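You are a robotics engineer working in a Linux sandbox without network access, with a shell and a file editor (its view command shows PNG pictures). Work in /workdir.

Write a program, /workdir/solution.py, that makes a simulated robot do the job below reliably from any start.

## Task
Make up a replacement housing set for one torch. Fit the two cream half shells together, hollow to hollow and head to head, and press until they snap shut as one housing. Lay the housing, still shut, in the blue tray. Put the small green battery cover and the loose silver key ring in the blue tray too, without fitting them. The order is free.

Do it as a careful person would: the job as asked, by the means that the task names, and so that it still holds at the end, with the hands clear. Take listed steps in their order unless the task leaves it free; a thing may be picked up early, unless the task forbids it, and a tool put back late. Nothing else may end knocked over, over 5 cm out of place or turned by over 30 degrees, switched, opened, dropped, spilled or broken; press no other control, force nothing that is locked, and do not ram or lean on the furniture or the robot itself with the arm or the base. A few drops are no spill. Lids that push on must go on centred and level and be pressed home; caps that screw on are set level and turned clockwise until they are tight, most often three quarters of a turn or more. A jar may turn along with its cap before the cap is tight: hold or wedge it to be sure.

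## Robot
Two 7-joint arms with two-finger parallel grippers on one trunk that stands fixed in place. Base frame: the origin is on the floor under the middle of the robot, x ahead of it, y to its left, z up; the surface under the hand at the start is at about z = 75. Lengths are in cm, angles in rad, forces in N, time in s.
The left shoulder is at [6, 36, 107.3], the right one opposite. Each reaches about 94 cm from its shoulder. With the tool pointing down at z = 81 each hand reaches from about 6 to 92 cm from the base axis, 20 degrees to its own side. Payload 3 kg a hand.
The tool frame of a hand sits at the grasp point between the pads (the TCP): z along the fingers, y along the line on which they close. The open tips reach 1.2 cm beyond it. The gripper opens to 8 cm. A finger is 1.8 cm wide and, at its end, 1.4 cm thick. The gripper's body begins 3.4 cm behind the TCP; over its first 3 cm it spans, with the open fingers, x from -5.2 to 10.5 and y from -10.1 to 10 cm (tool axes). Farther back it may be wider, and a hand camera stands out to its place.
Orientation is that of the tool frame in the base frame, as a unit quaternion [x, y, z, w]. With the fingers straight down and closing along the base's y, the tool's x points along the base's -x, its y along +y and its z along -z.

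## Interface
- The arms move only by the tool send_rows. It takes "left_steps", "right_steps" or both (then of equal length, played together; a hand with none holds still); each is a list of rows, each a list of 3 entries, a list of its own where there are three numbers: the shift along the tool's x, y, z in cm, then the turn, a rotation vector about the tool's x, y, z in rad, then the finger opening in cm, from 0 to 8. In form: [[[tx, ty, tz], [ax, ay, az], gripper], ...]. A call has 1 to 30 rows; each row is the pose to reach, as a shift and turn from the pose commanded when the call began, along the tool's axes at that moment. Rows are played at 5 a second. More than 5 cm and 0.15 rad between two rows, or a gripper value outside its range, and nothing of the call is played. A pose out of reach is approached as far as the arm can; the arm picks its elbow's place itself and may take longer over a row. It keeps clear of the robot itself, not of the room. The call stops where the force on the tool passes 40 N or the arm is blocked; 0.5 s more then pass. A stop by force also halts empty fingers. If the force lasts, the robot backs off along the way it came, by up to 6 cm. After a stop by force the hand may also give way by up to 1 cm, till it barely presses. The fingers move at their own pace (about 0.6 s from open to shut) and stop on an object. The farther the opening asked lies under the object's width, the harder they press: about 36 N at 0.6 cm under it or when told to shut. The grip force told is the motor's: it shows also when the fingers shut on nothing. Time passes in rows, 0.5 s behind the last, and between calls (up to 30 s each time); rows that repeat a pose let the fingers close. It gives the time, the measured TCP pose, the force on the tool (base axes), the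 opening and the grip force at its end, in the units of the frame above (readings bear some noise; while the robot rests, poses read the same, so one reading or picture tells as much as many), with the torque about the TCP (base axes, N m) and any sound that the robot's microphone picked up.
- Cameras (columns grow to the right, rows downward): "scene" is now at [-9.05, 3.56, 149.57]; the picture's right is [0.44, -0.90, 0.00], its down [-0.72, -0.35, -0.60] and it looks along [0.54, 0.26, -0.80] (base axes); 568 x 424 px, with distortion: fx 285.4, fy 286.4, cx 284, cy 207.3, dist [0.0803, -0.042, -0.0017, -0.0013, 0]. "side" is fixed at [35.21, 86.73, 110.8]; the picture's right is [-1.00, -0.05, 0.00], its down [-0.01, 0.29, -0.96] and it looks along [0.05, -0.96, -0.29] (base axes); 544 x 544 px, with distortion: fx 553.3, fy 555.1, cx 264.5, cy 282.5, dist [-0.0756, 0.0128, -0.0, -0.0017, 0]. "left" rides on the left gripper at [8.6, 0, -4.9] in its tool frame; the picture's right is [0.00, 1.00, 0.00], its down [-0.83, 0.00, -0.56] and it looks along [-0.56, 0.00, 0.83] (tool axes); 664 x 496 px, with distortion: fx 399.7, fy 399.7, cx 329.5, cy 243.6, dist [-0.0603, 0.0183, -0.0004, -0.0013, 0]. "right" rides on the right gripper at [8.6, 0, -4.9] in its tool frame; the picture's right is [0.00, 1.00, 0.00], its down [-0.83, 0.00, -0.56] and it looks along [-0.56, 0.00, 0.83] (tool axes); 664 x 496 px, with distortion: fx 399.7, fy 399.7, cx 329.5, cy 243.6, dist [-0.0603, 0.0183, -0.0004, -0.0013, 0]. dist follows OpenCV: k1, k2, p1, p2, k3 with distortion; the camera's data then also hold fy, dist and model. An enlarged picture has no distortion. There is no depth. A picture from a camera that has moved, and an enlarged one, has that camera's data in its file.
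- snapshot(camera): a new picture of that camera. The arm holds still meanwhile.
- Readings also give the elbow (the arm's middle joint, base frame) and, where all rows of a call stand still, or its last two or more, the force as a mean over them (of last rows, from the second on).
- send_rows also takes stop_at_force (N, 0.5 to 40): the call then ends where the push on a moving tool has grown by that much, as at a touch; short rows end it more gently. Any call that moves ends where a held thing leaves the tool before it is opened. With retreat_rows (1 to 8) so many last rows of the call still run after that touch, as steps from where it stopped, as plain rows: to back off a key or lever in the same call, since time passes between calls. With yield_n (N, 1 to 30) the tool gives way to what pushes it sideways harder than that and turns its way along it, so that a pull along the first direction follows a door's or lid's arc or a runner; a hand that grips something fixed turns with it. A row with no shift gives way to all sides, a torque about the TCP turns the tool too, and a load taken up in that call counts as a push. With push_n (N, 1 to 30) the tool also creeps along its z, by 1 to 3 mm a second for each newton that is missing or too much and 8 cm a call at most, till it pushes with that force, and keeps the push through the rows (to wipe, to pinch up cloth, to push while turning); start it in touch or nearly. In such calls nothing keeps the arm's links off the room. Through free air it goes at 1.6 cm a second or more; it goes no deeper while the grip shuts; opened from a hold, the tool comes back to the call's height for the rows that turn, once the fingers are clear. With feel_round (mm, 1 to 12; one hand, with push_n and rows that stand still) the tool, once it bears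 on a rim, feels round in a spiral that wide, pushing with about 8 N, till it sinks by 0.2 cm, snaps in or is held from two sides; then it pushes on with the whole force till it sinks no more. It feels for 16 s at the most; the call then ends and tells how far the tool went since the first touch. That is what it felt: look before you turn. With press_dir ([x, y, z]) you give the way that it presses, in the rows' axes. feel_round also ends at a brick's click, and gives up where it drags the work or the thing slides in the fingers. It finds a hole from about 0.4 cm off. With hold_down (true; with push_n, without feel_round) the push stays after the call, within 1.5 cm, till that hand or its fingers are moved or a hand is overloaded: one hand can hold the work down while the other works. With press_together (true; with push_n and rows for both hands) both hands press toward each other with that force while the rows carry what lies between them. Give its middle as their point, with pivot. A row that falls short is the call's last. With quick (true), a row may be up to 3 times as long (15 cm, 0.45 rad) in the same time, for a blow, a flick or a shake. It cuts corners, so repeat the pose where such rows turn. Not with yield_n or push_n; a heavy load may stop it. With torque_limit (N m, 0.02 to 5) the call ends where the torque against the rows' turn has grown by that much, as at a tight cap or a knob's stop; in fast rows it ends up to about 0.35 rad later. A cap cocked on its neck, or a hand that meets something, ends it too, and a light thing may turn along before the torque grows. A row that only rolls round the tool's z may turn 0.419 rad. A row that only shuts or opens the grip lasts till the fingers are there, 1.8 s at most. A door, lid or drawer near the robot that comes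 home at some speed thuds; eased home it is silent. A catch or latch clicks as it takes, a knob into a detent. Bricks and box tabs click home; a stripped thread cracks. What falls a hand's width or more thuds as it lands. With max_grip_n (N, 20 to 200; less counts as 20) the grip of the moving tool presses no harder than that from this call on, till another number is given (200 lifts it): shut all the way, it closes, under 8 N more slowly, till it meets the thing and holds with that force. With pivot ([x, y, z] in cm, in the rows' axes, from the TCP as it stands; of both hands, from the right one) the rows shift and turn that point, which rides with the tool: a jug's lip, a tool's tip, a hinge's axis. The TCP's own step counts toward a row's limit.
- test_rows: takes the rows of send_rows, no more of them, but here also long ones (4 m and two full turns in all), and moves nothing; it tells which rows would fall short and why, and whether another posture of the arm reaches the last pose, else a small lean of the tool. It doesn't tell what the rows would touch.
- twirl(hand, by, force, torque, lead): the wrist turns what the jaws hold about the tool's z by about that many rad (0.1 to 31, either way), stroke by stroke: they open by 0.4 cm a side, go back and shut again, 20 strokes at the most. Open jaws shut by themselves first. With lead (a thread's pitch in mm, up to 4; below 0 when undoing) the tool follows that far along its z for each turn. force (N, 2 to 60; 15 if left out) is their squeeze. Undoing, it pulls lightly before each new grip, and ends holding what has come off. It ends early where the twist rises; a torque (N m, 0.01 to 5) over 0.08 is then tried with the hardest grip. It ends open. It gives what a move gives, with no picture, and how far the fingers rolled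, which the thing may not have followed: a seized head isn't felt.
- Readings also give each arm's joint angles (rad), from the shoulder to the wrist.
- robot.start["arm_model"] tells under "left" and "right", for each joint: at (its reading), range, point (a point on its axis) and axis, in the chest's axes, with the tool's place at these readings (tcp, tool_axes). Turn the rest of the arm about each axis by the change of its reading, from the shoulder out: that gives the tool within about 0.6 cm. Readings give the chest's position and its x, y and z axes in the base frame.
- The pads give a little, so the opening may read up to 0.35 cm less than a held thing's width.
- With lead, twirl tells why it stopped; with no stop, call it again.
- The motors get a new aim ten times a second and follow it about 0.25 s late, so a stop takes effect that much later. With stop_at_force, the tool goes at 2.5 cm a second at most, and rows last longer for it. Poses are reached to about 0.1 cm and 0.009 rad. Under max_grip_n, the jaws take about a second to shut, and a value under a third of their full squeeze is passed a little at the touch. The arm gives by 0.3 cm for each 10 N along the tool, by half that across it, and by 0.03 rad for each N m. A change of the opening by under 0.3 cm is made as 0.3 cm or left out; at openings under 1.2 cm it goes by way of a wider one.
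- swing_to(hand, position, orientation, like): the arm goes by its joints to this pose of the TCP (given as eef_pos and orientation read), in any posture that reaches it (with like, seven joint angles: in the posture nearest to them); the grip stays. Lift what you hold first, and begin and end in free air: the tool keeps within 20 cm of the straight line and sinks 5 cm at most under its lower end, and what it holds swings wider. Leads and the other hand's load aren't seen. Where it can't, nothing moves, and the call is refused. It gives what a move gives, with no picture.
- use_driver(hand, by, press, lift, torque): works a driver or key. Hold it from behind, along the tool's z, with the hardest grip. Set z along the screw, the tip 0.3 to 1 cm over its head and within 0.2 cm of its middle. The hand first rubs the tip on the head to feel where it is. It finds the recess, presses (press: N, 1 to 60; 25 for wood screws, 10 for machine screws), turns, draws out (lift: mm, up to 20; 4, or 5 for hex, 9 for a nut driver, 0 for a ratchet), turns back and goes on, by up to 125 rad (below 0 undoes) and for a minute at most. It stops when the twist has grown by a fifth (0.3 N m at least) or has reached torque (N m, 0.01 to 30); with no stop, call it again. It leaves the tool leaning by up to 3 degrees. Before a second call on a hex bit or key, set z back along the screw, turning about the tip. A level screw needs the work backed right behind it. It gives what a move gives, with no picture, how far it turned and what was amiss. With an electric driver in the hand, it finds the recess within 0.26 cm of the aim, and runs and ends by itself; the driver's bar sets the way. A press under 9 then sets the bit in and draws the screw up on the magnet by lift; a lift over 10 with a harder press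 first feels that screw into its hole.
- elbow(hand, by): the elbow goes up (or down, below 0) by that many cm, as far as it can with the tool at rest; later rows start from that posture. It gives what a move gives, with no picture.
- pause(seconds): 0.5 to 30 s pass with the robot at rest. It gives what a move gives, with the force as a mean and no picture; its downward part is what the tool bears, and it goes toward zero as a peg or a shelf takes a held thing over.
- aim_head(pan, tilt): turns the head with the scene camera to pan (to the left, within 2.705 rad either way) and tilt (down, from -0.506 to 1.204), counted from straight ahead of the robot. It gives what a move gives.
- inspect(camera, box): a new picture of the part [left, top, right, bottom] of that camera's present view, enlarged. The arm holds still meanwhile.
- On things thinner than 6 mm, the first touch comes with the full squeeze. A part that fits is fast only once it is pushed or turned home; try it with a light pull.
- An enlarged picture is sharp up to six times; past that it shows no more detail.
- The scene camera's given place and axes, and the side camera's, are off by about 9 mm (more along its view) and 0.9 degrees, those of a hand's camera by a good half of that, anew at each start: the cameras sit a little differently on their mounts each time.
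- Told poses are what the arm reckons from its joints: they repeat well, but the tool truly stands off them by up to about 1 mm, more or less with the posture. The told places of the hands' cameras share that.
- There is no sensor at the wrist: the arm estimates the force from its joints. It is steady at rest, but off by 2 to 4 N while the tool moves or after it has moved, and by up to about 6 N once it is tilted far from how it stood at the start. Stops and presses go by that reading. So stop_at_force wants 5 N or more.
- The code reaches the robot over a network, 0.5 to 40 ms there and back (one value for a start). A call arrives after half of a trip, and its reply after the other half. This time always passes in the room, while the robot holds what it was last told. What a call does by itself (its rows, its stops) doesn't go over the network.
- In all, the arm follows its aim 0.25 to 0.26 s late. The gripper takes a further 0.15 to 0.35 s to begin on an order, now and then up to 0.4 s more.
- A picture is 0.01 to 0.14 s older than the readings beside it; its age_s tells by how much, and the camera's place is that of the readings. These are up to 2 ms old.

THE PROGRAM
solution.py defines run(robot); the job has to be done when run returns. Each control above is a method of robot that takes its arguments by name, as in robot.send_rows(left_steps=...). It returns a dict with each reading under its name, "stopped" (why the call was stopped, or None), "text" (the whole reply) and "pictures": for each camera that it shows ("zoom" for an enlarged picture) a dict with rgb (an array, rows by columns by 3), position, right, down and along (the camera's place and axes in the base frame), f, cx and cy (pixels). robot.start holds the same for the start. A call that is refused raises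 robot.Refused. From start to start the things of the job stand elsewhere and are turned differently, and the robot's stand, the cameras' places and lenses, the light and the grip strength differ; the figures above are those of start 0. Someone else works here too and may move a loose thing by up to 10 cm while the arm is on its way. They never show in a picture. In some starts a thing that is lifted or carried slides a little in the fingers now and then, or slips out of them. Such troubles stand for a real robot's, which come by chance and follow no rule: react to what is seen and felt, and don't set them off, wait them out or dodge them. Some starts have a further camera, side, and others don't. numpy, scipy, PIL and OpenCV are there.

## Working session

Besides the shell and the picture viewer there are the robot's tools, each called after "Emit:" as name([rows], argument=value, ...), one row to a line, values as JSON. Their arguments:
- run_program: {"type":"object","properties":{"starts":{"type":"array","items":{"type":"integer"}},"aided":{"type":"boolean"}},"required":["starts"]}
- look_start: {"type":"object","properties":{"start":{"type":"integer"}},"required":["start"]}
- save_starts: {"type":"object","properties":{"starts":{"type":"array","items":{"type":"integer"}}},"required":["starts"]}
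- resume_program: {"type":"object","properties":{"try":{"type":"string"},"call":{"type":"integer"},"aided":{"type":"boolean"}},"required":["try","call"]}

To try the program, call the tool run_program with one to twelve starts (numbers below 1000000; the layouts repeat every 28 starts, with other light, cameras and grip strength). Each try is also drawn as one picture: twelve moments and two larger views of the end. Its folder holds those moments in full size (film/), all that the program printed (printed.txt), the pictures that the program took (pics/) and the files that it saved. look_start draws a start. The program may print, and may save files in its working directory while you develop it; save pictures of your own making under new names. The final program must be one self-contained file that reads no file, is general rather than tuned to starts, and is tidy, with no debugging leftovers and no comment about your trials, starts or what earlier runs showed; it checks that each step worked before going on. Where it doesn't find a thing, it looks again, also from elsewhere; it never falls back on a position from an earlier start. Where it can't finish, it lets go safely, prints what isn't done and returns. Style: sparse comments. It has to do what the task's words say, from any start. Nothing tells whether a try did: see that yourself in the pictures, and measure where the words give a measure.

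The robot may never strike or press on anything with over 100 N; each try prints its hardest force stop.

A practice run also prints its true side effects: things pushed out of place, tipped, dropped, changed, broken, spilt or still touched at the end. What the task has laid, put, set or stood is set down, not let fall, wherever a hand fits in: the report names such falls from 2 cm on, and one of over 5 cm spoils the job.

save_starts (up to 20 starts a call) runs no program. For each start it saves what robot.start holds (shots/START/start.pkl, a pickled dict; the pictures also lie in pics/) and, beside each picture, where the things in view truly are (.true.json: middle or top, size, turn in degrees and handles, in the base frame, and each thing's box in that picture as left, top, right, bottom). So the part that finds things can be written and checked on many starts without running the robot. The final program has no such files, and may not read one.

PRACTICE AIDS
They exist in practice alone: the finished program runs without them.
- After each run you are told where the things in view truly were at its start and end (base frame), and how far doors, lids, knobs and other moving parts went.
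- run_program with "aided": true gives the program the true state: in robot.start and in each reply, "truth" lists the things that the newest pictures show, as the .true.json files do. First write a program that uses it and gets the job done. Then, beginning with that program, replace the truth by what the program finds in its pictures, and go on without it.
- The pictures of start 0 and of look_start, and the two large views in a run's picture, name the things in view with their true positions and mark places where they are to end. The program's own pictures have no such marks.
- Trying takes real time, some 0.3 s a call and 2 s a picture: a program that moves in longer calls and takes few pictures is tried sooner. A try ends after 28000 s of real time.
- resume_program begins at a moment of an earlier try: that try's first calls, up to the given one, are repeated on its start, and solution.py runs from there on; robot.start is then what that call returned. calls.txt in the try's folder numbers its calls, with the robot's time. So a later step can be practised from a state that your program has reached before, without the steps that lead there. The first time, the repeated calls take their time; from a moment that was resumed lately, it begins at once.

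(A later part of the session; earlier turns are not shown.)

```bash
cd /workdir; cat src/c_arm.py; cat dev/hooks.py
```

```text
class Arm:
    def __init__(self, robot, name):
        self.robot, self.name = robot, name
        self.mount = np.zeros(6)
        self.cast = colour_cast(robot.start['pictures'][name]['rgb'])
        self.heard = ''
        self.read(robot.start)
        self.opening = min(self.gap, 8.0)

    def read(self, reply):
        self.p = np.array(reply[self.name + '_eef_pos'], float)
        self.R = Rot.from_quat(reply[self.name + '_orientation']).as_matrix()
        self.gap = reply[self.name + '_finger_gap']
        self.force = np.array(reply[self.name + '_force'], float)
        self.joints = reply[self.name + '_joint angles']
        self.stopped = reply['stopped']
        self.heard += ' '.join(line for line in reply['text'].splitlines() if line.startswith('heard'))

    @property
    def pose(self):
        return Pose(self.R, self.p)

    @property
    def yaw(self):
        return heading(self.R[:, 1]) - np.pi / 2

    def send(self, steps, **options):
        rows = [[np.asarray(d, float).tolist(), np.asarray(w, float).tolist(), float(self.opening)] for d, w in steps]
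        self.read(self.robot.send_rows(**{self.name + '_steps': rows}, **options))

    def bearing(self, p):
        return heading(p - SHOULDER[self.name])

    def twist(self, p, R):
        """How far from the middle of its range the wrist stands in this pose."""
        return wrap(heading(R[:, 1]) - np.pi / 2 - self.bearing(p) - 0.785)

    def reach(self, p, R):
        """How far, in cm, the arm is from being fully stretched or folded in this pose."""
        flange = p - 21 * R[:, 2] - SHOULDER[self.name]
        span = np.hypot(flange @ R[:, 2], np.linalg.norm(np.cross(flange, R[:, 2])) - 8.8)
        return min(71 - span, span - 21)

    def path(self, p, R, step, bow=0.0):
        """Poses on the way to a goal, bowed sideways, and turning the way that the wrist's range allows."""
        sweep = wrap(heading(R[:, 1]) - heading(self.R[:, 1]))
        if abs(sweep) > 0.3:
            now = self.twist(self.p, self.R)
            now += 2 * np.pi * round((-self.joints[6] - 0.785 - now) / (2 * np.pi))
            sweep = self.twist(p, R) + self.bearing(p) - now - self.bearing(self.p)
        tilt = Rot.from_matrix(self.R.T @ turn('z', -sweep) @ R).as_rotvec()
        aside = bow * along(heading(p - self.p) + np.pi / 2)
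        length = np.hypot(np.linalg.norm(p - self.p), np.pi * bow)
        n = int(max(length / step, (abs(sweep) + np.linalg.norm(tilt)) / 0.135)) + 1
        return [(self.p + (p - self.p) * s + aside * np.sin(np.pi * s),
                 turn('z', sweep * s) @ self.R @ Rot.from_rotvec(tilt * s).as_matrix())
                for s in np.arange(1, n + 1) / n]

    def at(self, p, R, within=0.4, angle=0.04):
        return np.linalg.norm(self.p - p) < within and angle_between(self.R, R) < angle

    def move(self, p, R=None, step=4.0, rest=0, bow=0.0, hop=lambda q: 0, **options):
        p, R = np.array(p, float), self.R if R is None else R
        path = [(q + hop(q) * UP, Q) for q, Q in self.path(p, R, step, bow)]
        for _ in range(3):
            while path:
                part = list(itertools.takewhile(lambda q: angle_between(self.R, q[1]) < 2.8, path[:30 - rest]))
                path = path[len(part):]
                steps = [(self.R.T @ (q - self.p), Rot.from_matrix(self.R.T @ Q).as_rotvec()) for q, Q in part]
                self.send(steps + steps[-1:] * (0 if path else rest), **options)
                if self.stopped:
                    return False
                if not self.at(*part[-1], 0.8, 0.013):
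                    break
            if self.at(p, R):
                return True
            path = self.path(p, R, step)
        return False

    def settle(self, p, R, within=0.03):
        for _ in range(4):
            if self.stopped or self.at(p, R, within, 0.008):
                break
            self.move(p, R, step=1.0, rest=1)

    def shift(self, d, step=1.0, rest=0, **options):
        n = min(int(np.linalg.norm(d) / step) + 1, 30 - rest)
        steps = [(self.R.T @ d * k / n, np.zeros(3)) for k in range(1, n + 1)]
        self.send(steps + steps[-1:] * rest, **options)

    def stay(self, rows, **options):
        self.send([(np.zeros(3), np.zeros(3))] * rows, **options)

    def jaws(self, opening, rows=4, **options):
        self.opening = opening
        self.stay(rows, **options)

    def aim(self, target, distance, yaw, lean):
        R = hand_down(yaw, lean)
        return Pose(R, target - R @ (distance * CAM_ALONG + CAM_AT))

    def view(self, pic):
        view = View(pic, self.mount, self.cast)
        view.hide_hand(self.pose, self.gap, self.opening == 0)
        return view

    def look(self):
        return self.view(self.robot.snapshot(camera=self.name)['pictures'][self.name])

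    def zoom(self, target, half):
        lens = self.robot.start['pictures'][self.name]
        q = self.R.T @ (target - self.p) - CAM_AT
        depth = max(q @ CAM_ALONG, 1.0)
        middle = np.array([q[1], q @ np.cross(CAM_ALONG, [0, 1, 0])]) * lens['f'] / depth + [lens['cx'], lens['cy']]
        size = np.array(lens['rgb'].shape[1::-1])
        span = np.minimum(half * lens['f'] / depth * size / size[1], size / 2)
        middle = np.clip(middle, span, size - span)
        box = np.r_[middle - span, middle + span].astype(int).tolist()
        return self.view(self.robot.inspect(camera=self.name, box=box)['pictures']['zoom'])

import pickle, time
np.set_printoptions(suppress=True, precision=3, linewidth=200)
def truth(r, name):
    for t in r.get('truth', []):
        if t['name'] == name and 'centre' in t: return t
class Spy:
    def __init__(s, robot): s.r = robot; s.start = robot.start; s.Refused = robot.Refused; s.truth = {}; s.n = -1; s.note(robot.start)
    def note(s, r):
        s.n += 1
        if 'right_eef_pos' in r:
            with open('trace.txt', 'a') as f: print(s.n, r['time'], np.array(r['right_eef_pos']).round(1), np.array(r['right_joint angles']).round(2), r['right_finger_gap'], np.array(r['right_force']), *[l[:110] for l in r['text'].splitlines() if not l.startswith(('left','right_','chest','head ','time','right joints'))], file=f)
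        for t in r.get('truth', []):
            if 'centre' in t: s.truth[t['name']] = t
        return r
    def __getattr__(s, n):
        return lambda **k: s.note(getattr(s.r, n)(**k))
def eul(R): return Rot.from_matrix(R).as_euler('ZYX', degrees=True).round(1)
NAMES = {'upper': 'mating upper half', 'lower': 'lower shell', 'housing': 'lower shell', 'cover': 'battery cover', 'ring': 'key ring', 'tray': 'blue parts tray'}
def wrap_robot(r): return Spy(r)
def log(*a):
    with open('log.txt', 'a') as f: print(*a, file=f)
def spy(job, n):
    t = job.robot.truth.get(NAMES[n]); return t and (t['centre'], t['yaw'], t['tilt'])
def say(job, tag, goal):
    a = job.arm
    log('  ', tag, (a.p - goal.t).round(2), a.force, a.gap, a.heard, (a.stopped or '')[30:70])
```

```bash
cd /workdir; cat src/d_find.py
```

```text
def peaks(score, least, apart):
    top = (score > least) & (score >= cv2.dilate(score, disc(apart)))
    found = []
    for cell in sorted(zip(*np.nonzero(top)), key=lambda cell: -score[cell]):
        if all(np.hypot(cell[0] - i, cell[1] - j) > apart for i, j in found):
            found.append(cell)
    return found


def match_shape(grid, member, outlines, band, turns, least):
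    """Poses at which a shape is filled with member and the band around it is free of it."""
    step = grid[1, 0, 0] - grid[0, 0, 0]
    n = int((np.linalg.norm(outlines[0][:, :2], axis=1).max() + band) / step) + 1
    scores = []
    for R in turns:
        shape = np.zeros((2 * n + 1,) * 2, np.uint8)
        corners = [(((o @ R.T)[:, 1::-1] / step + n) * 16).astype(np.int32) for o in outlines]
        inside = cv2.fillPoly(shape, corners, 1, shift=4) > 0
        around = grow(inside, band / step) & ~inside
        kernel = inside / inside.sum() - around / around.sum()
        scores.append(cv2.filter2D(np.float32(member), -1, kernel, borderType=cv2.BORDER_CONSTANT))
    scores = np.array(scores)
    best = scores.max(0)
    return [Pose(turns[scores[:, i, j].argmax()], grid[i, j], best[i, j]) for i, j in peaks(best, least, 2.0 / step)]


def find_shells(view, bench, degrees=range(0, 360, 10)):
    """Cream half shells or housings; the white torches have the same shape but no cream in their shading."""
    grid, rgb, seen = view.plan(bench + 0.7, 0.2)
    r, g, b = cv2.split(rgb)
    white = np.where(seen, rgb.min(2), 0)
    lit = (white - cv2.morphologyEx(white, cv2.MORPH_OPEN, disc(10)) > 30) & (g > 150)
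    cream = (g > 110) & (b < 0.88 * g)
    member = seen & (r > 0.92 * g) & (r < 1.16 * g) & (b < 1.08 * g) & (lit | cream)
    turns = [turn('ZX', [yaw, roll]) for yaw in np.radians(degrees) for roll in (0, np.pi)]
    found = match_shape(grid, member, [SHELL_OUTLINE, HANDLE_HOLE], 0.4, turns, 0.42)
    for pose in found:
        body = member & (box_distance(pose.local(grid), (3.1, 1.5)) < 0)
        pose.score -= 8 * max(np.percentile((b / (g + 1))[body], 12) - 0.85, 0)
    return [pose for pose in found if pose.score > 0.42]


def find_covers(view, bench, **where):
    step = 0.04 if where else 0.12
    grid, rgb, seen = view.plan(bench + 0.3, step, **where)
    r, g, b = cv2.split(rgb)
    green = seen & (g > 80) & np.where(g > 245, r < 0.9 * g, (r < 0.8 * g) & (b < 0.88 * g))
    count, labels, stats, _ = cv2.connectedComponentsWithStats(green.astype(np.uint8))
    found = []
    for k in 1 + np.flatnonzero(stats[1:, cv2.CC_STAT_AREA] * step ** 2 > 1.5):
        points = grid[labels == k]
        spread, axes = np.linalg.eigh(np.cov(points[:, :2].T))
        width, length = np.sqrt(12 * spread)
        if 2.8 < length < 4.3 and 0.5 < width < 2.0 and len(points) * step ** 2 > 0.88 * length * width:
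            found.append(Pose(turn('z', heading(axes[:, 1])), at_height(points.mean(0), bench), 1 - abs(length - 3.5)))
    return found


def find_rings(view, bench, **where):
    """Silver rings, each with its y along the line on which its chain is least in the way."""
    step = 0.04 if where else 0.09
    grid, rgb, seen = view.plan(bench + 0.15, step, **where)
    white = cv2.GaussianBlur(np.where(seen, rgb.min(2), 0), (0, 0), 0.06 / step)
    padded, n = np.pad(white, 50), len(white)

    def at(radius, a):
        i, j = np.round(50 + radius / step * along(a)[:2]).astype(int)
        return padded[i:i + n, j:j + n]

    ridges = [at(RING_RADIUS, a) - np.maximum(at(RING_RADIUS - 0.36, a), at(RING_RADIUS + 0.36, a))
              for a in np.arange(24) * np.pi / 12]
    score = sum(np.clip(ridge / 30, -0.5, 1) for ridge in ridges) / 24
    thin = cv2.morphologyEx(white, cv2.MORPH_TOPHAT, disc(0.35 / step))
    metal = np.maximum(thin - 25, 0) * (rgb[..., 2] > 0.85 * rgb[..., 1])
    found = []
    for cell in peaks(score, 0.6, 1.5 / step):
        near = flat_distance(grid, grid[cell])
        centre = np.average(grid[near < 0.25], axis=0, weights=np.maximum(score[near < 0.25] - 0.7 * score[cell], 0))
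        beside = (near > 1.55) & (near < 3.6)
        yaw = min(np.arange(18) * np.pi / 18,
                  key=lambda a: metal[beside] @ np.exp(-((grid[beside] - centre) @ along(a) / 1.3) ** 2))
        found.append(Pose(turn('z', yaw), at_height(centre, bench), score[cell]))
    return found


def white_bodies(view, ring, shells):
    """Square millimetres round a ring that look like a white torch, and the share of them in view."""
    grid, rgb, seen = view.plan(ring.t[2] + 1.0, 0.1, ring.t, 8)
    r, g, b = cv2.split(rgb)
    bulk = cv2.morphologyEx(np.where(seen, rgb.min(2), 0), cv2.MORPH_OPEN, disc(7))
    cream = cv2.morphologyEx(np.uint8((g > 130) & (b < 0.85 * g) & (r < 1.16 * g)), cv2.MORPH_OPEN, disc(2))
    marks = grow((bulk > 110) & (bulk - cv2.erode(np.where(seen, bulk, 255), disc(3)) > 50) & ~grow(cream, 12), 3)
    for shell in shells:
        marks &= flat_distance(grid, shell.t) > 4.4
    near = flat_distance(grid, ring.t) < 5.4
    return marks[near], seen[near].mean()


def fit_tray(view, guess):
    return fit_pose(view, TRAY, guess, [3, 3, 0.01, 0.001, 0.001, 0.3], walls, tint=BLUE, reaches=(1.5, 1, 0.6, 0.4))


def blue(rgb):
    r, g, b = cv2.split(rgb)
    return (b > 1.2 * g) & (b > r + 45)


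def tray_stands(view, tray, contents):
    """Whether a view, however little it shows of the tray, agrees with the tray's pose."""
    grid, rgb, seen = view.plan(tray.t[2] + TRAY_HEIGHT, 0.25)
    down = (grid - view.c) * TRAY_HEIGHT / (view.c[2] - grid[..., 2:])
    outside = np.min([box_distance(tray.local(grid + s * down), TRAY_OUTSIDE) for s in (0, 0.5, 1)], axis=0)
    bare = (rgb[..., 2] - rgb[..., 0] < 0.3 * rgb[..., 2]) & (rgb[..., 1] < 125)
    for thing in contents:
        bare &= flat_distance(grid + 0.7 * down, thing.t) > 4.5
    wrong = seen & np.where(outside < 0, bare, blue(rgb)) & (abs(outside) > 0.6)
    return cv2.erode(wrong.astype(np.uint8), disc(1)).sum() < 20


def find_trays(view, bench):
    grid, rgb, seen = view.plan(bench + TRAY_HEIGHT, 0.4)
    turns = turn('z', np.arange(24)[:, None] * np.pi / 24)
    found = match_shape(grid, seen * (blue(rgb) - 0.4), [box_outline(TRAY_OUTSIDE)], 1.5, turns, 0.5)
    trays = [fit_tray(view, Pose(pose.R, at_height(pose.t, bench))) for pose in found[:1]]
    return [Pose(tray.R, tray.t, tray.score * found[0].score) for tray in trays if tray.score > 0.6]


def find_press(views, bench):
    """Points along the edge of the largest teal patch."""
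    grid = plane_grid((65, 0), 50, 0.5, bench + 2)
    teal = np.zeros(grid.shape[:2], np.uint8)
    for view in views:
        _, rgb, seen = view.plan(bench + 2, 0.5, (65, 0), 50)
        r, g, b = cv2.split(rgb)
        here = seen & (g > 1.2 * r + 6) & (b > 0.97 * g) & (b < 1.28 * g) & (g < 150)
        teal |= cv2.morphologyEx(here.astype(np.uint8), cv2.MORPH_OPEN, disc(2))
    patches = cv2.findContours(teal, cv2.RETR_EXTERNAL, cv2.CHAIN_APPROX_NONE)[0]
    j, i = max(patches, key=cv2.contourArea, default=np.zeros((0, 1, 2), int))[::2, 0].T
    return grid[i, j]


def fit_dome(view, guess, reaches=FINE):
    return fit_pose(view, UPPER, guess, [1, 1, 0.02, 0.002, 0.002, 0.3], reaches=reaches)


def fit_cup(view, mesh, guess):
    """A half that lies hollow up shows either its rim or, where that is lit, its outer wall."""
    fits = [fit_pose(view, mesh, guess, [1, 1, 0.03, 0.01, 0.005, 0.3], edge, tint=tint, reaches=COARSE)
            for edge, tint in ((rim, BRIGHT), (silhouette, CREAM))]
    return max(fits, key=lambda fit: fit.score)


def fit_housing(view, guess, floor):
    """The pose of the shut housing, however it has rolled."""
    best = Pose(guess.R, guess.t)
    for roll, flip in itertools.product((-0.3, 3.4, 0.6, 2.5, -1.4, 1.6), (0, np.pi)):
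        start = Pose(turn('ZX', [heading(guess.R[:, 0]) + flip, roll]), at_height(guess.t, floor + 1.25))
        fit = fit_pose(view, HOUSING, start, [1, 1, 0.08, 0.3, 0.05, 0.3], reaches=COARSE)
        best = max(best, fit, key=lambda pose: pose.score)
        if best.score > 0.85:
            break
    return best


def looks_hollow(view, pose):
    """A hollow shows a bright rim round a shaded inside; a dome is darkest at its edge."""
    edge = SHELL_OUTLINE[::2] * [1, 1, 0]
    inward = np.maximum(edge, -1.7) * [1, 0, 0] + [0, -0.15, 0] - edge
    inward /= np.linalg.norm(inward, axis=1)[:, None]
    outer, inner = view.sample(pose.place([edge + 0.1 * inward, edge + 0.4 * inward]), view.rgb[..., 2].copy())[0]
    return np.median(outer - inner) > 6


def resting_fits(view, guess, floor):
    level, spot = turn('z', heading(guess.R[:, 0])), at_height(guess.t, floor)
    mirror = np.outer([1, -1, 1], [1, 1, -1])
    yield 'upper', False, fit_dome(view, Pose(level, spot), COARSE)
    for roll, height in CUP_RESTS:
        cup = turn('YX', [CUP_PITCH, roll])
        yield 'lower', True, fit_cup(view, LOWER, Pose(level @ cup, spot + height * UP))
        yield 'upper', True, fit_cup(view, UPPER, Pose(level @ (cup * mirror), spot + height * UP))


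def propped_fits(view, guess, floor):
    """Fits for an upper half that lies on or across something."""
    across = [pose for a in range(0, 360, 30) for pose in find_shells(view, floor + 0.8, range(a, a + 30, 10))[:1]]
    for pose in [guess] + sorted(across, key=lambda pose: -pose.score)[:6]:
        for roll, height in ((0, 0.5), (0, 1.3), (0.6, 0.9), (-0.6, 0.9), (np.pi, 1.8), (2.4, 1.5), (-2.4, 1.5)):
            start = Pose(turn('ZX', [heading(pose.R[:, 0]), roll]), at_height(pose.t, floor + height))
            fit = fit_pose(view, UPPER, start, [1, 1, 0.4, 0.3, 0.2, 0.3], reaches=COARSE)
            yield 'upper', fit.R[2, 2] < 0, Pose(fit.R, fit.t, fit.score - 0.15)


def fit_shell(view, guess, floor):
    """Tells which half lies at a place, and gives its pose."""
    best = None, Pose(guess.R, guess.t, 0.55)
    for fits, good in ((resting_fits, 0.9), (propped_fits, 0.8)):
        for name, hollow, fit in fits(view, guess, floor) if best[1].score < good else ():
            log('    ', name, hollow, looks_hollow(view, fit), round(float(fit.score), 2))
            if fit.score > best[1].score and hollow == looks_hollow(view, fit):
                best = name, fit
            if best[1].score > good:
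                break
    return best
```

```bash
cd /workdir; sed -n 1,420p src/e_job.py
```

```text
class Trouble(Exception):
    """A step has failed; the cost is taken from the patience left for the thing in hand."""

    def __init__(self, why, cost=2):
        super().__init__(why)
        self.cost = cost


# Where the camera looks, from how far, and the hand's yaw and lean.
SURVEY = [((44, -25), 33, 0.0, 0.6), ((60, -26), 30, 1.3, 0.45), ((58, -5), 30, 0.5, 0.15),
          ((46, 19), 38, 0.15, 0.3), ((58, 20), 42, 0.15, 0.0), ((42, -2), 30, 2.4, 0.6)]
CLOSE_UPS = [((46, -16), 18, 3.1, 0.1), ((46, -14), 17, 1.0, 0.0)]
FURTHER = [((33, -30), 30, 2.6, 0.0), ((54, -42), 36, 2.6, 0.6), ((70, -16), 34, 2.9, 0.5), ((60, 2), 32, 3.2, 0.6),
           ((38, 22), 40, 2.6, 0.45), ((32, 6), 36, 1.6, 0.5), ((50, -14), 40, -0.8, 0.6)]
OTHER_SIDES = np.array([2.2, np.pi, -2.2])
PARTS = ('housing', 'cover', 'ring')
HALF_SIZE = {'upper': (3.3, 1.8), 'lower': (3.3, 1.8), 'housing': (3.3, 1.9), 'cover': (1.9, 0.7), 'ring': (2.0, 1.4)}
CHAIN = 2.8

# turn: of the closing line from the thing's y; at: point in the thing's x and y; tips: their height over the floor.
Grip = collections.namedtuple('Grip', 'turn at opening widths tips cost')
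END_GRIP = Grip(np.pi / 2, (-0.03, -0.12), 7.4, (5.9, 6.5), 0.1, 0)
TOP_GRIP = Grip(0, (0, 0), 5.0, (1.2, 3.6), 1.4, 0)
SIDE_GRIPS = [Grip(0, (-0.7, 0.15), 4.8, (2.2, 3.6), 0.1, 0), Grip(0, (2.0, -0.15), 3.8, (1.2, 3), 0.1, 1)]
GRIPS = {
    'housing': [Grip(np.pi / 2, (-0.03, -0.15), 7.8, (5.9, 6.6), 0.7, 0), Grip(0, (-0.7, 0.15), 4.6, (2.2, 3.5), 0.4, 2),
                Grip(0, (2.0, -0.15), 3.6, (1.8, 3), 0.4, 3)],
    'cover': [Grip(0, (x, 0), 2.8, (0.8, 1.5), 0, 2 * abs(x)) for x in (0, -1, 1)]
    + [Grip(np.pi / 2, (0, 0), 4.8, (3, 3.9), 0, 3)],
    'ring': [Grip(a, (0, 0), 3.9, (2, 2.8), 0, 3 * abs(a)) for a in (0, -0.5, 0.5, -1, 1, 1.5)]}
# held: the thing's pose in the hand; hang: its depth under the TCP; origin: the hand's pose as it took it.
Load = collections.namedtuple('Load', 'name grip held hang origin')
CARRY_GRIP = 20
TIPPING = -1.3  # the way a half is tipped over, from the arm's bearing


class Bench:
    """Knows where the things lie, and takes the right hand among them."""

    def __init__(self, robot):
        self.robot, self.arm = robot, Arm(robot, 'right')
        self.top = 75.0
        self.press = np.zeros((0, 3))
        self.places = {}
        self.leads = {}
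        self.shut = False
        self.load = None

    def clearance(self, p, R):
        """Room between the hand and the bench press, seen from above."""
        if not len(self.press):
            return 99.0
        points = Pose(hand_down(heading(R[:, 1]) - np.pi / 2), p - 6 * R[:, 2]).local(self.press)
        wrist = flat_distance(self.press, p - 16 * R[:, 2]) - 7
        return min(box_distance(points, (2.2, 10.3)).min(), box_distance(points, (8, 2), (2.7, 0)).min(), wrist.min())

    def comfort(self, pose):
        """The least of the margins, in cm, that a pose leaves the arm; up to 3."""
        p, R = pose.t, pose.R
        return min(self.clearance(p, R), 10 * (2.7 - abs(self.arm.twist(p, R))), 3 * self.arm.reach(p, R), 3)

    def merit(self, pose):
        twist = self.arm.twist(pose.t, pose.R)
        return self.comfort(pose) - 0.05 * (abs(twist - self.arm.twist(self.arm.p, self.arm.R)) + abs(twist))

    def outlines(self, but):
        return [pose.place(box_outline(HALF_SIZE[name], 0, 8)) for name, pose in self.places.items()
                if name not in (but, 'tray')]

    def finger_room(self, pose, opening, but):
        """Room between the open fingers and the tray's walls or the other things."""
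        inside, *rim = (self.places['tray'].place(box_outline(s, 0, 24)) for s in (TRAY_INSIDE, TRAY_RIM, TRAY_OUTSIDE))
        low, high = np.vstack(self.outlines(but) + [inside]), np.vstack(rim)
        return min(box_distance(pose.local(low), (0.9, opening / 2 + 1.5)).min(),
                   box_distance(pose.local(high), (1.2, opening / 2 + 2.5)).min())

    def off_rim(self, point):
        return abs(box_distance(self.places['tray'].local(point), TRAY_RIM))

    def in_tray(self, point):
        return 'tray' in self.places and box_distance(self.places['tray'].local(point), TRAY_INSIDE) < 0

    def floor(self, point):
        return self.top + TRAY_FLOOR * self.in_tray(point)

    def go(self, p, R=None, **options):
        if not self.arm.move(p, R, **options):
            raise Trouble(self.arm.stopped or 'a pose is out of reach', 1 if self.dropped() else 3)

    def rise(self, height, step=2.5):
        if self.arm.p[2] < height - 0.2:
            self.go(at_height(self.arm.p, height), step=step)

    def travel(self, p, R, **options):
        """Bows the way to keep off the press and, with a load, to pass over nothing."""
        below = self.outlines(self.load.name) if self.load else []

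        def cost(bow):
            path = self.arm.path(p, R, 2.0, bow)
            hazards = [max(2.5 - self.clearance(q, Q), 0) + 3 * max(-self.arm.reach(q, Q), 0)
                       + 0.2 * sum(max(3.5 - flat_distance(points, q).min(), 0) for points in below) for q, Q in path]
            return 0.05 * abs(bow) + np.mean(hazards) * 10

        far = flat_distance(p, self.arm.p) > 8
        self.go(p, R, bow=min((0, 3, -3, 6, -6, 10, -10), key=cost) if far else 0, **options)

    def untangle(self):
        """Brings the elbow back on top where it has swung out."""
        arm = self.arm
        if abs(arm.joints[2]) > 1.0 and not self.load:
            log('UNTANGLE', arm.joints)
            p, R = at_height((50, -24), self.top + 26), hand_down(1.0)
            arm.move(at_height(arm.p, max(arm.p[2], self.top + 14)))
            arm.move(p, R)
            arm.read(self.robot.swing_to(hand='right', position=p.tolist(), like=[0.27, 0, 0, 2.3, 0, 0.9, -0.73],
                                         orientation=Rot.from_matrix(R).as_quat().tolist()))

    def candidates(self, view, kind):
        if kind == 'tray':
            return find_trays(view, self.top)
        if kind == 'cover':
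            return find_covers(view, self.top)
        if kind == 'shell':
            return [pose for pose in find_shells(view, self.top + 0.8 * self.shut)
                    if not len(self.press) or flat_distance(self.press, pose.t).min() > 3]
        rings = find_rings(view, self.top)
        for ring in rings:
            marks, share = self.torch_marks(view, ring)
            ring.score -= 0.5 if marks.sum() > 150 else 0.25 * (share < 0.9)
        return rings

    def torch_marks(self, view, ring):
        shells = [pose for name, pose in self.places.items() if name in ('upper', 'lower', 'housing')]
        marks, share = white_bodies(view, ring, shells)
        return marks & (not self.in_tray(ring.t)), share

    def hangs_on_torch(self, view, ring):
        """Gloss on the bench moves with the camera; a torch stays where it is."""
        marks = self.torch_marks(view, ring)[0]
        if marks.sum() > 100:
            marks &= self.torch_marks(self.hover(ring.t, self.arm.yaw + OTHER_SIDES), ring)[0]
        log('marks', ring.t, marks.sum())
        return marks.sum() > 100

    def take_in(self, views):
        """Lists for each kind of thing the places where the views show one, best first."""
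        for kind in ('tray', 'shell', 'cover', 'ring'):
            found = [pose for view in views for pose in self.candidates(view, kind)]
            leads = self.leads[kind] = []
            for pose in sorted(found, key=lambda pose: -pose.score):
                if all(flat_distance(pose.t, lead.t) > 2.0 for lead in leads) and self.arm.reach(pose.t, hand_down(0)) > -5:
                    leads.append(pose)
            if kind != 'shell' and leads and (kind == 'tray' or kind not in self.places):
                self.places[kind] = leads[0]

    def overlook(self, stations):
        views = []
        self.untangle()
        self.rise(self.top + 14)
        for spot, distance, yaw, lean in stations:
            pose = self.arm.aim(at_height(spot, self.top), distance, yaw, lean)
            if self.clearance(pose.t, pose.R) > 1:
                self.arm.move(pose.t, pose.R, rest=3)
                views.append(self.arm.look())
        return views

    def survey(self):
        left = Arm(self.robot, 'left')
        left.move(left.p + [-12, 0, 0])
        left.move([24, 52, 108])
        views = self.overlook(SURVEY + CLOSE_UPS)
        self.arm.mount, self.top, count = calibrate(views, self.top)
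        log('cal', self.arm.mount, round(self.top, 3), count, self.arm.cast)
        self.press = find_press(views, self.top)
        self.take_in(views)
        if 'tray' not in self.places:
            self.find_tray()
        log({k: [(p.t[:2].round(1).tolist(), round(float(p.score), 2)) for p in v] for k, v in self.leads.items()}, self.press.min(0), self.press.max(0))

    def find_tray(self):
        for stations in (SURVEY, FURTHER):
            self.take_in(self.overlook(stations))
            if self.leads['tray']:
                return
        raise Trouble('the tray is not to be found', 10)

    def hover(self, target, yaws, distance=21):
        self.untangle()
        self.arm.opening = 8
        self.rise(self.top + 9)
        poses = [self.arm.aim(at_height(target, self.top), distance, yaw, lean) for yaw in yaws for lean in (0.3, 0.1)]
        goal = max(poses, key=lambda pose: self.merit(pose) + abs(pose.R[2, 0]))
        if self.comfort(goal) > -3:
            self.travel(goal.t, goal.R, rest=3)
        return self.arm.look()

    def identify(self, view, kind, pose):
        if kind != 'shell':
            return None if kind == 'ring' and self.hangs_on_torch(view, pose) else kind, pose
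        close = self.arm.zoom(pose.t, 4.5)
        if self.shut:
            fit = fit_housing(close, pose, self.floor(pose.t))
            log('housing', fit.t, eul(fit.R), round(fit.score, 2), spy(self, 'housing'))
            return 'housing', fit if fit.score > 0.6 else pose
        name, pose = fit_shell(close, pose, self.floor(pose.t))
        log('fit', name, pose.t, eul(pose.R), round(pose.score, 2), spy(self, name or 'upper'))
        return name, pose

    def examine(self, kind, lead, wanted):
        """Looks at a place from close by, from either side if need be, and notes what lies there or near it."""
        yaws = heading(lead.R[:, 0]) + (np.pi / 2 if kind == 'shell' else 0) + np.array([0, np.pi])
        for last_look in (False, True):
            view = self.hover(lead.t, yaws)
            seen = set()
            for pose in sorted(self.candidates(view, kind), key=lambda pose: flat_distance(pose.t, lead.t))[:3]:
                name, pose = self.identify(view, kind, pose)
                if name and name not in seen:
                    self.places[name] = pose
                    seen.add(name)
                if name == wanted:
                    break
            if wanted in seen:
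                if last_look or flat_distance(self.places[wanted].t, lead.t) < 5:
                    return True
                lead = self.places[wanted]
            elif seen and wanted not in self.places:
                return False
            else:
                yaws = self.arm.yaw + OTHER_SIDES
        return False

    def locate(self, name):
        kind = name if name in ('cover', 'ring') else 'shell'
        last = self.places.get(name)
        if last and self.examine(kind, last, name):
            return self.places[name]
        for stations in ([SURVEY, FURTHER] if last else [None, SURVEY, FURTHER]):
            if stations:
                self.take_in(self.overlook(stations))
            taken = [pose.t for other, pose in self.places.items() if other not in (name, 'tray')]

            def promise(lead):
                known = any(flat_distance(lead.t, p) < 1 for p in taken)
                return lead.score - known - (0.01 * flat_distance(lead.t, last.t) if last else 0)

            for lead in sorted(self.leads[kind][:4], key=promise, reverse=True):
                if self.examine(kind, lead, name):
                    return self.places[name]
        raise Trouble(f'the {name} is not to be found', 10)


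class Job(Bench):
    def __init__(self, robot):
        super().__init__(robot)
        self.laid = set()
        self.tray_doubted = False
        self.missed = None

    def grip_pose(self, thing, grip, side):
        yaw = heading(thing.R[:, 0]) + grip.turn + side * np.pi
        spot = thing.place([*grip.at, 0])
        return Pose(hand_down(yaw), at_height(spot, self.floor(thing.t) + TIP))

    def choose_grip(self, name, thing, grips, bonus=lambda side: 0):
        """The best grip and its side; None where the fingers have no room."""
        options = []
        for grip, side in itertools.product(grips, (0, 1)):
            pose = self.grip_pose(thing, grip, side)
            room = self.finger_room(pose, grip.opening, name) if grip is not TOP_GRIP else 1
            if room > 0 and self.comfort(pose) > -3:
                options.append((min(room, 0.5) - grip.cost + 0.5 * self.merit(pose) + bonus(side), grip, side))
        return max(options, key=lambda option: option[0])[1:] if options else None

    def drag(self, name, thing):
        """Slides a thing out into the open under the shut finger tips."""
        arm, tray = self.arm, self.places['tray']
        near = np.vstack(self.outlines(name) + [tray.place(box_outline(TRAY_RIM, 0, 24)), self.press])
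        away = along(heading(np.sum((thing.t - near) / (flat_distance(thing.t, near)[:, None] + 0.5) ** 4, axis=0)))
        spot = at_height(thing.t + 0.8 * away, self.floor(thing.t) + TIP)
        goal = max((Pose(hand_down(yaw), spot) for yaw in np.arange(12) * np.pi / 6),
                   key=lambda pose: 5 * min(self.finger_room(pose, 0, name), 0.5) + self.merit(pose))
        log('drag', name, thing.t, away, self.finger_room(goal, 0, name), spy(self, name))
        arm.opening = 0
        self.travel(spot + 6 * UP, goal.R)
        arm.move(spot + 3 * UP, step=1.0, stop_at_force=8)
        if not arm.stopped:
            arm.shift(-3.3 * UP, step=0.15, stop_at_force=5)
        log(' on', arm.p - spot, arm.force)
        if arm.p[2] < spot[2] + 3:
            arm.shift(3.5 * away, step=0.3, push_n=5)
            self.places[name] = Pose(thing.R, thing.t + 3.5 * away)
        self.rise(self.top + 7)
        arm.jaws(8, 1)

    def refind(self, name, thing):
        """The last look before a grasp, with the fingers already above the thing."""
        view, floor = self.arm.zoom(thing.t + 0.5 * UP * (name == 'upper'), 3.6), self.floor(thing.t)
        if name in ('upper', 'housing'):
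            fit = fit_dome(view, thing) if name == 'upper' else fit_housing(view, thing, floor)
            found = [fit] if fit.score > 0.7 and fit.R[:, 0] @ thing.R[:, 0] > 0.9 else []
        else:
            find = find_covers if name == 'cover' else find_rings
            found = [Pose(thing.R, pose.t) for pose in find(view, floor, centre=thing.t, half=4)]
        for pose in found:
            if flat_distance(pose.t, thing.t) < 1.5:
                return pose
        if self.missed is not None and flat_distance(self.missed, thing.t) < 0.6:
            return thing
        self.missed = thing.t
        raise Trouble(f'the {name} is not seen where it lay')

    def pick(self, name, thing, grip, side):
        arm = self.arm
        goal = self.grip_pose(thing, grip, side)
        arm.opening = grip.opening
        self.travel(goal.t + 7 * UP, goal.R)
        if self.off_rim(thing.t) > 5.5 and (name != 'upper' or grip is END_GRIP):
            self.go(goal.t + 3.2 * UP, goal.R, step=2.0, rest=3)
            thing = self.places[name] = self.refind(name, thing)
        log('pick', name, thing.t, eul(thing.R), grip.cost, side, spy(self, name))
        goal = self.grip_pose(thing, grip, side)
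        above = goal.t + max(grip.tips, 0.5) * UP
        self.go(above, goal.R, step=0.5, stop_at_force=8)
        arm.settle(above, goal.R, within=0.05)
        if grip.tips < 0.5:
            arm.shift(-1.0 * UP, step=0.07, stop_at_force=5)
            log(' touch', arm.p - goal.t, arm.force)
            if abs(arm.p[2] - goal.t[2]) > 0.25:
                raise Trouble(f'the fingers did not reach the bench beside the {name}')
            if grip.tips:
                arm.shift(grip.tips * UP, rest=1)
        arm.jaws(0, 7, max_grip_n=CARRY_GRIP)
        log(' grip', arm.p - goal.t, arm.force, arm.gap, self.robot.n)
        self.load = Load(name, grip, arm.pose.inverse() @ thing, arm.p[2] - self.floor(thing.t), arm.pose)
        self.check_load()
        arm.shift(1.5 * UP, step=0.3, rest=1)
        self.check_load()

    def check_load(self):
        low, high = self.load.grip.widths
        if not low < self.arm.gap < high or self.dropped():
            raise Trouble(f'the {self.load.name} is not held')

    def dropped(self):
        return self.arm.gap < 0.3 or 'left the tool' in (self.arm.stopped or '')

    def set_down(self):
        """Lowers the load until it is borne, lets go, and gives the height at which it was borne."""
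        arm, load = self.arm, self.load
        level = self.floor(arm.p) + load.hang
        arm.move(at_height(arm.p, level + 0.5), step=0.5, stop_at_force=8)
        if not arm.stopped:
            arm.shift(-2.4 * UP, step=0.1, stop_at_force=5)
        log(' down', round(arm.p[2] - level, 2), arm.force, arm.gap)
        self.check_load()
        height = arm.p[2] - level
        self.places[load.name] = arm.pose @ load.held
        arm.jaws(min(arm.gap + 0.7, 8), 5)
        self.load = None
        self.go(arm.p + 5 * UP, step=1.0)
        return height

    def put_back(self, why):
        origin = self.load.origin
        self.travel(at_height(origin.t, self.arm.p[2]), origin.R, step=3.0)
        self.set_down()
        raise Trouble(why)

    def let_go(self):
        """Frees the hand after a trouble, and lifts it clear."""
        arm = self.arm
        if self.load:
            self.places[self.load.name] = arm.pose @ self.load.held
            low = self.load.grip.widths[0]
            if not self.dropped() and (arm.gap > low or arm.p[2] < self.top + self.load.hang + 0.8):
                with contextlib.suppress(Trouble):
                    self.set_down()
        self.load = None
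        arm.jaws(min(arm.gap + 0.7, 8), 2)
        arm.move(at_height(arm.p, max(arm.p[2], self.top + 10)), step=2.0)
        arm.jaws(8, 3)

    def see_in_hand(self):
        arm = self.arm
        shell = arm.pose @ self.load.held
        view = arm.zoom(shell.t + 0.5 * UP, 3.3)
        view.clear[:] = 1
        fit = fit_pose(view, UPPER, shell, [0.1, 0.3, 0.2, 0.1, 0.05, 0.05], reaches=COARSE,
                       hidden=lambda points: abs(arm.pose.local(points)[:, 1]) > arm.gap / 2 - 0.1)
        log('  in hand', arm.gap, (shell.inverse() @ fit).t, eul(shell.R.T @ fit.R), round(fit.score, 2))
        if fit.score < 0.6 or angle_between(fit.R, shell.R) > 0.25:
            self.put_back('the upper half has shifted in the fingers')
        self.load = self.load._replace(held=arm.pose.inverse() @ fit)

    def mating_pose(self):
        lower = self.places['lower']
        roll = Rot.from_matrix(lower.R).as_euler('ZYX')[2] - CUP_RESTS[0][0]
        if abs(roll) > 0.15:
            lower = Pose(lower.R @ turn('x', -roll), lower.t + 1.15 * roll * lower.R[:, 1])
        return lower @ self.load.held.inverse()

    def approach_lower(self):
        """Carries the upper half to just beyond the lower one, where the camera sees both."""
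        arm, lower, goal = self.arm, self.places['lower'], self.mating_pose()
        spot = at_height(goal.t - 4.5 * goal.R[:, 0], self.top + TIP + 2.4)
        line = self.places['tray'].local(np.linspace(arm.p, spot, 30))
        spot[2] += 2.2 * (box_distance(line, TRAY_OUTSIDE).min() < 6.5)
        self.rise(spot[2], step=0.6)
        self.travel(spot, goal.R, step=2.5, rest=3)
        self.check_load()
        name, fit = fit_shell(arm.zoom(lower.t, 3.8), lower, self.top)
        log('lower', name, fit.t, eul(fit.R), round(fit.score, 2), spy(self, 'lower'))
        if name != 'lower' or fit.score < 0.7:
            self.put_back('the lower half has moved')
        self.places['lower'] = fit

    def press_home(self, goal):
        arm = self.arm
```

```bash
cd /workdir; sed -n 421,1000p src/e_job.py
```

```text
        self.go(at_height(goal.t, max(arm.p[2] - 1, goal.t[2] + 1.2)), goal.R, step=2.0)
        self.go(goal.t + 0.5 * UP, goal.R, step=0.4, stop_at_force=8)
        arm.settle(goal.t + 0.5 * UP, goal.R)
        arm.shift(-0.8 * UP, step=0.06, stop_at_force=5)
        say(self, 'touch', goal)
        self.check_load()
        arm.heard = ''
        if not arm.stopped or abs(arm.p[2] - goal.t[2] - 0.1) > 0.25:
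            return False
        for force in (10, 16, 20, 24, 27, 30):
            arm.stay(8, push_n=force, max_grip_n=CARRY_GRIP if force < 15 else 200)
            say(self, force, goal)
            if 'snap' in arm.heard or arm.stopped:
                break
        for _ in range(5):
            if 'snap' in arm.heard or arm.stopped:
                break
            arm.shift(-0.2 * UP, step=0.04, rest=2)
            say(self, 'more', goal)
        return 'snap' in arm.heard

    def open_spot(self, near):
        """Where there is room to turn a half over, and whether the near place will do as well."""
        things = np.vstack(self.outlines('upper') + [self.press])

        def worth(spot):
            lane = spot + np.outer([-12, -6, 0, 5, 10], along(self.arm.bearing(spot) + TIPPING))
            room = min(min(flat_distance(things, q).min() for q in lane), self.off_rim(lane).min() - 7)
            return min(room, 6) - 0.02 * flat_distance(spot, near) - 20 * self.in_tray(spot) - 0.5 * max(spot[0] - 54, 37 - spot[0], 0)

        spots = [at_height(xy, self.top) for xy in itertools.product(np.arange(40, 53, 3), np.arange(-42, -9, 3))]
        return max(spots, key=worth), worth(at_height(near, self.top)) > max(map(worth, spots)) - 1.5

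    def move_aside(self, upper, spot):
        """Lays the upper half at an open spot, its head to the robot's right."""
        propped = upper.t[2] - self.top > (1.6 if upper.R[2, 2] < 0 else 0.9)
        choice = self.choose_grip('upper', upper, [TOP_GRIP] if propped else SIDE_GRIPS)
        if not choice:
            return self.drag('upper', upper)
        self.pick('upper', upper, *choice)
        R = turn('z', self.arm.bearing(spot) + TIPPING - heading(upper.R[:, 0])) @ self.arm.R
        self.rise(self.top + self.load.hang + (TRAY_HEIGHT + 0.6 if self.off_rim(self.arm.p) < 9 else 2.4), step=0.8)
        self.travel(at_height(spot - R @ self.load.held.t, self.arm.p[2]), R, step=2.5)
        self.set_down()

    def turn_over(self, upper):
        """Stands a half that lies hollow up on its head, takes a new hold, and lays it down on its rim."""
        arm, yaw = self.arm, heading(upper.R[:, 0])
        arm.opening = SIDE_GRIPS[0].opening
        self.travel(at_height(upper.place([-1.5, 0, 0]), self.top + 9), hand_down(yaw, -0.47))
        for depth, first, last in ((-0.42, -0.47, 1.1), (0.9, -0.6, 0.75)):
            spot = upper.place([-1.5, 0, depth])
            self.go(spot + 1.5 * UP, hand_down(yaw, first), step=1.5)
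            self.go(spot, step=0.4, stop_at_force=8)
            arm.jaws(0, 7, max_grip_n=CARRY_GRIP)
            log(' tipping', arm.gap, arm.p, spy(self, 'upper'))
            self.load = Load('upper', SIDE_GRIPS[0], arm.pose.inverse() @ upper, spot[2] - self.top, arm.pose)
            self.check_load()
            shell = self.load.held.place(UPPER.reshape(-1, 3))
            for lean in np.linspace(first, last, 5)[1:]:
                R = hand_down(yaw, lean)
                self.go(at_height(spot, self.top + 0.6 - (shell @ R.T)[:, 2].min()), R, step=0.7)
            arm.shift(-1.2 * UP, step=0.1, stop_at_force=5)
            log(' tipped', arm.p, arm.force, arm.gap, spy(self, 'upper'))
            upper = self.places['upper'] = arm.pose @ self.load.held
            arm.jaws(SIDE_GRIPS[0].opening, 5)
            self.load = None
        self.go(arm.p + 10 * UP, step=2.0)

    def ready_halves(self):
        """Brings the upper half to lie dome up and free, and gives the side from which to take it."""
        for _ in range(6):
            upper = self.locate('upper')
            flat = upper.R[2, 2] > 0.995 and abs(upper.t[2] - self.floor(upper.t)) < 0.2
            if flat and self.choose_grip('upper', upper, [END_GRIP]):
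                lower = self.locate('lower')

                def suits_lower(side):
                    pose = self.grip_pose(lower, END_GRIP, side)
                    beyond = Pose(pose.R, pose.t - 4.5 * pose.R[:, 0])
                    return 0.5 * min(self.comfort(pose), self.comfort(beyond)) - 0.02 * flat_distance(beyond.t, upper.t)

                choice = self.choose_grip('upper', upper, [END_GRIP], suits_lower)
                if choice:
                    return choice[1]
            spot, there = self.open_spot(upper.t)
            facing = abs(wrap(heading(upper.R[:, 0]) - self.arm.bearing(upper.t) - TIPPING)) < 0.35
            if upper.R[2, 2] < -0.85 and there and facing:
                self.turn_over(upper)
            else:
                self.move_aside(upper, spot)
        raise Trouble('the upper half does not come to lie dome up', 6)

    def close_housing(self):
        side = self.ready_halves()
        self.pick('upper', self.places['upper'], END_GRIP, side)
        for _ in range(2):
            self.approach_lower()
            self.see_in_hand()
            goal = self.mating_pose()
            self.shut = self.press_home(goal)
            if self.shut:
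                del self.places['upper']
                self.places['housing'] = self.places.pop('lower')
                self.load = self.load._replace(name='housing', hang=goal.t[2] - self.top, origin=goal)
            self.check_load()
            self.go(at_height(self.arm.p, goal.t[2] + 1.3), step=0.3, max_grip_n=CARRY_GRIP)
            self.check_load()
            if self.shut:
                return
        self.put_back('the halves did not snap shut')

    def spot_in_tray(self):
        """The hand's pose that leaves most room to the walls, the press and what lies in the tray."""
        tray, load = self.places['tray'], self.load
        outline = load.held.place(box_outline(HALF_SIZE[load.name], 0, 4))
        others = self.outlines(load.name)

        def worth(pose):
            thing = pose @ load.held
            room = min([self.finger_room(pose, load.grip.widths[1] + 0.5, load.name),
                        -box_distance(tray.local(pose.place(outline)), TRAY_INSIDE).max()]
                       + [box_distance(thing.local(points), HALF_SIZE[load.name]).min() for points in others])
            aside = abs(tray.local(pose.t)[0]) if load.name == 'housing' else room
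            return 4 * min(room, 1.0) + self.merit(pose) + 0.2 * aside

        spots = itertools.product(np.arange(-4, 4.1), np.arange(-6, 6.1), np.arange(4) * np.pi / 2)
        return max((Pose(hand_down(heading(tray.R[:, 0]) + yaw), tray.place([x, y, 0])) for x, y, yaw in spots), key=worth)

    def lay(self):
        arm, tray, name = self.arm, self.places['tray'], self.load.name
        goal = self.spot_in_tray()
        over = self.top + self.load.hang + TRAY_HEIGHT + 0.6
        self.rise(over, step=0.8)
        chain = CHAIN if name == 'ring' and not self.in_tray(arm.p) else 0
        self.travel(at_height(goal.t, over), goal.R, step=2.0 if chain else 3.0, rest=3,
                    hop=lambda q: chain * np.clip(1.75 - self.off_rim(q) / 2, 0, 1))
        self.check_load()
        log('tray', tray.t, tray.local(goal.t), round(self.clearance(goal.t, goal.R), 1), spy(self, 'tray'))
        if not self.tray_doubted and not tray_stands(arm.look(), tray, [self.places[other] for other in self.laid]):
            self.tray_doubted = True
            with contextlib.suppress(Trouble):
                self.put_back('')
            self.let_go()
            self.find_tray()
            raise Trouble('the tray has moved')
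        self.tray_doubted = False
        load = self.load
        if self.set_down() < -0.8 and load.grip is END_GRIP:
            self.shut = False
            self.places.update(upper=self.places.pop('housing'), lower=load.origin @ load.held)
            raise Trouble('the lower half stayed behind')
        self.laid.add(name)

    def deliver(self, name):
        if name == 'housing' and not self.shut:
            self.close_housing()
            return self.lay()
        for _ in range(3):
            thing = self.locate(name)
            choice = self.choose_grip(name, thing, GRIPS[name])
            if choice:
                self.pick(name, thing, *choice)
                return self.lay()
            self.drag(name, thing)
        raise Trouble(f'the fingers have no room beside the {name}', 10)

    def persist(self, name):
        patience = 20
        while patience > 0 and name not in self.laid:
            try:
                self.deliver(name)
            except (Trouble, self.robot.Refused) as trouble:
                print('Trying again:', trouble)
                log('TROUBLE', trouble, self.robot.n, self.arm.p)
                patience -= getattr(trouble, 'cost', 5)
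                self.let_go()

    def seen_in_tray(self):
        tray, seen = self.places['tray'], set()
        yaws = np.arange(8) * np.pi / 4
        for _ in range(3):
            view = self.hover(tray.t, yaws, 24)
            for name in set(PARTS) - seen:
                found = self.candidates(view, 'shell' if name == 'housing' else name)
                log('check', name, [(p.t.round(1), round(p.score, 2)) for p in found if self.in_tray(p.t)])
                if any(self.in_tray(pose.t) for pose in found) and (self.shut or name != 'housing'):
                    seen.add(name)
            if len(seen) == len(PARTS):
                break
            yaws = yaws[abs(wrap(yaws - self.arm.yaw)) > 0.9]
        return seen

    def work(self):
        self.survey()
        for _ in range(2):
            for name in PARTS:
                self.persist(name)
            self.laid = self.seen_in_tray()
            if len(self.laid) == len(PARTS):
                return


def run(robot):
    job = Job(wrap_robot(robot))
    try:
        job.work()
    except (Trouble, robot.Refused) as trouble:
        print('Stopped:', trouble)
        job.let_go()
    if not job.shut:
        print('Not done: the halves are not snapped together.')
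    for name in sorted(set(PARTS) - job.laid):
        print(f'Not done: the {name} is not seen in the tray.')
```

```bash
cd /workdir; ls runs | tail -12; cat runs/030_start14/log.txt | cut -c1-200 | grep -v '^     ' | head -80
```

```text
029_start5
029_start7
030_start1
030_start10
030_start12
030_start13
030_start14
030_start3
030_start4
030_start5
030_start7
030_start8
cal [-0.116 -0.008  0.029 -0.004 -0.011  0.002] 74.99 595 [1.01  1.    0.984]
{'tray': [([36.7, 15.9], 0.86)], 'shell': [([52.7, 1.8], 0.83), ([33.9, -11.5], 0.72), ([34.7, -8.3], 0.47)], 'cover': [([62.5, 2.9], 0.99)], 'ring': [([61.1, -4.9], 1.0), ([80.5, -39.1], 0.33), ([76.
fit upper [52.764  1.923 74.986] [90.2  0.   0. ] 0.99 ([52.8, 2.0, 75.7], 90.0, 0)
fit lower [ 34.031 -11.588  76.202] [43.9 -2.3 -3.5] 0.99 ([34.1, -11.4, 75.7], 44.0, 4)
pick upper [52.752  1.953 75.003] [90.  0.  0.] 0 0 ([52.8, 2.0, 75.7], 90.0, 0)
 touch [-0.002  0.017 -0.02 ] [0.5 0.  1. ]
 grip [0.008 0.007 0.11 ] [0.5 0.2 0. ] 6.25 32
lower lower [ 34.033 -11.579  76.215] [43.8 -2.5 -3.3] 0.98 ([34.1, -11.4, 75.7], 44.0, 4)
  in hand 6.25 [-0.153 -0.094  0.023] [0.1 0.1 0.1] 0.95
   touch [-0.03  0.    0.14] [-1.6 -0.5  3.2] 6.25   the force on the tool changed by as muc
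   10 [0.01 0.03 0.07] [-2.9 -2.4 14.4] 6.27  
   16 [ 0.01 -0.04 -0.07] [-1.3  0.1 14.4] 6.21 heard: snap 
tray [36.747 15.864 74.999] [-3.  2.  0.] 17.6 ([34.2, 16.6, 77.0], -16.0, 0)
 down 0.17 [0.4 0.9 0.4] 6.25
TROUBLE the cover is not seen where it lay 61 [62.8   2.7  79.31]
pick cover [61.041 12.166 74.99 ] [127.1   0.    0. ] 0 1 ([61.3, 12.1, 75.2], 127.0, 0)
 touch [0.019 0.064 0.02 ] [ 1.1 -0.1  0.1]
 grip [0.119 0.144 0.48 ] [ 0.7 -0.3  2.6] 0.0 79
TROUBLE the cover is not held 79 [61.16 12.31 76.7 ]
pick cover [61.246 11.856 74.99 ] [121.9   0.    0. ] 0 0 ([61.3, 12.0, 75.2], 122.0, 0)
 touch [ 0.014 -0.026  0.02 ] [ 0.6 -0.6  0.5]
 grip [0.114 0.054 0.48 ] [-0.6 -0.7  1.3] 0.0 93
TROUBLE the cover is not held 93 [61.36 11.91 76.7 ]
pick cover [61.238 11.885 74.99 ] [114.   0.   0.] 0 0 ([61.3, 12.1, 75.2], 114.0, 0)
 touch [ 0.002 -0.015 -0.02 ] [-0.5 -1.  -0.1]
 grip [-0.008 -0.015 -0.02 ] [ 0.1 -0.7 -0.7] 1.1 104
tray [36.747 15.864 74.999] [ 2. -4. -0.] 16.4 ([34.2, 16.6, 77.0], -16.0, 0)
 down 0.02 [0.7 1.1 0.5] 1.1
TROUBLE the tray has moved 129 [38.76  1.01 96.03]
pick cover [61.082 11.809 74.99 ] [112.7   0.    0. ] 0 0 ([61.1, 12.0, 75.2], 113.0, 0)
 touch [ 0.008  0.071 -0.   ] [ 0.  -0.5  1.2]
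 grip [-0.002  0.101  0.05 ] [ 0.7 -0.5  1.9] 1.1 144
TROUBLE stopped in row 12 (right hand): the held thing left the tool; the commanded pose is now the measured one 147 [34.54 11.04 80.82]
drag cover [35.941 10.835 74.99 ] [-0.15  -0.989  0.   ] 1.0902538651607263 ([36.0, 10.8, 75.6], 77.0, 173)
 on [-0.011  0.026  0.6  ] [-0.3  2.3  1.3]
drag cover [35.38  7.5  74.99] [0.258 0.966 0.   ] -0.010893974225689163 ([35.5, 7.4, 75.6], 76.0, 173)
 on [-0.067  0.047  0.56 ] [-1.3  0.3  2.8]
pick cover [36.24  10.567 74.99 ] [103.5   0.    0. ] 2 0 ([36.4, 10.5, 75.6], 104.0, 173)
 touch [0.063 0.001 0.11 ] [ 0.7  0.4 -0.2]
 grip [0.063 0.001 0.11 ] [ 0.9  0.6 -0.5] 1.08 178
tray [34.053 16.486 75.002] [-2.  4. -0.] 20.6 ([34.2, 15.1, 77.0], -16.0, 0)
 down -0.02 [1.2 0.2 0.1] 1.1
marks [61.08  -4.906 74.99 ] 0
pick ring [61.159 -4.865 74.99 ] [30.  0.  0.] 0 0 ([61.2, -4.8, 75.1], -114.0, 0)
 touch [ 0.001 -0.075 -0.01 ] [ 0.1  1.2 -0.6]
 grip [ 0.011 -0.065 -0.01 ] [ 0.1  1.4 -0.7] 2.45 198
tray [34.053 16.486 75.002] [-4. -4.  0.] 13.3 ([34.1, 15.1, 77.0], -16.0, 0)
 down 0.14 [-0.8 -0.8 -0.3] 2.45
check housing [(array([33.1, 18.2, 76.5]), np.float32(0.82))]
check cover [(array([34.6, 11.4, 75. ]), np.float64(0.91))]
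check ring [(array([39. , 19.6, 75. ]), np.float64(0.97))]
```

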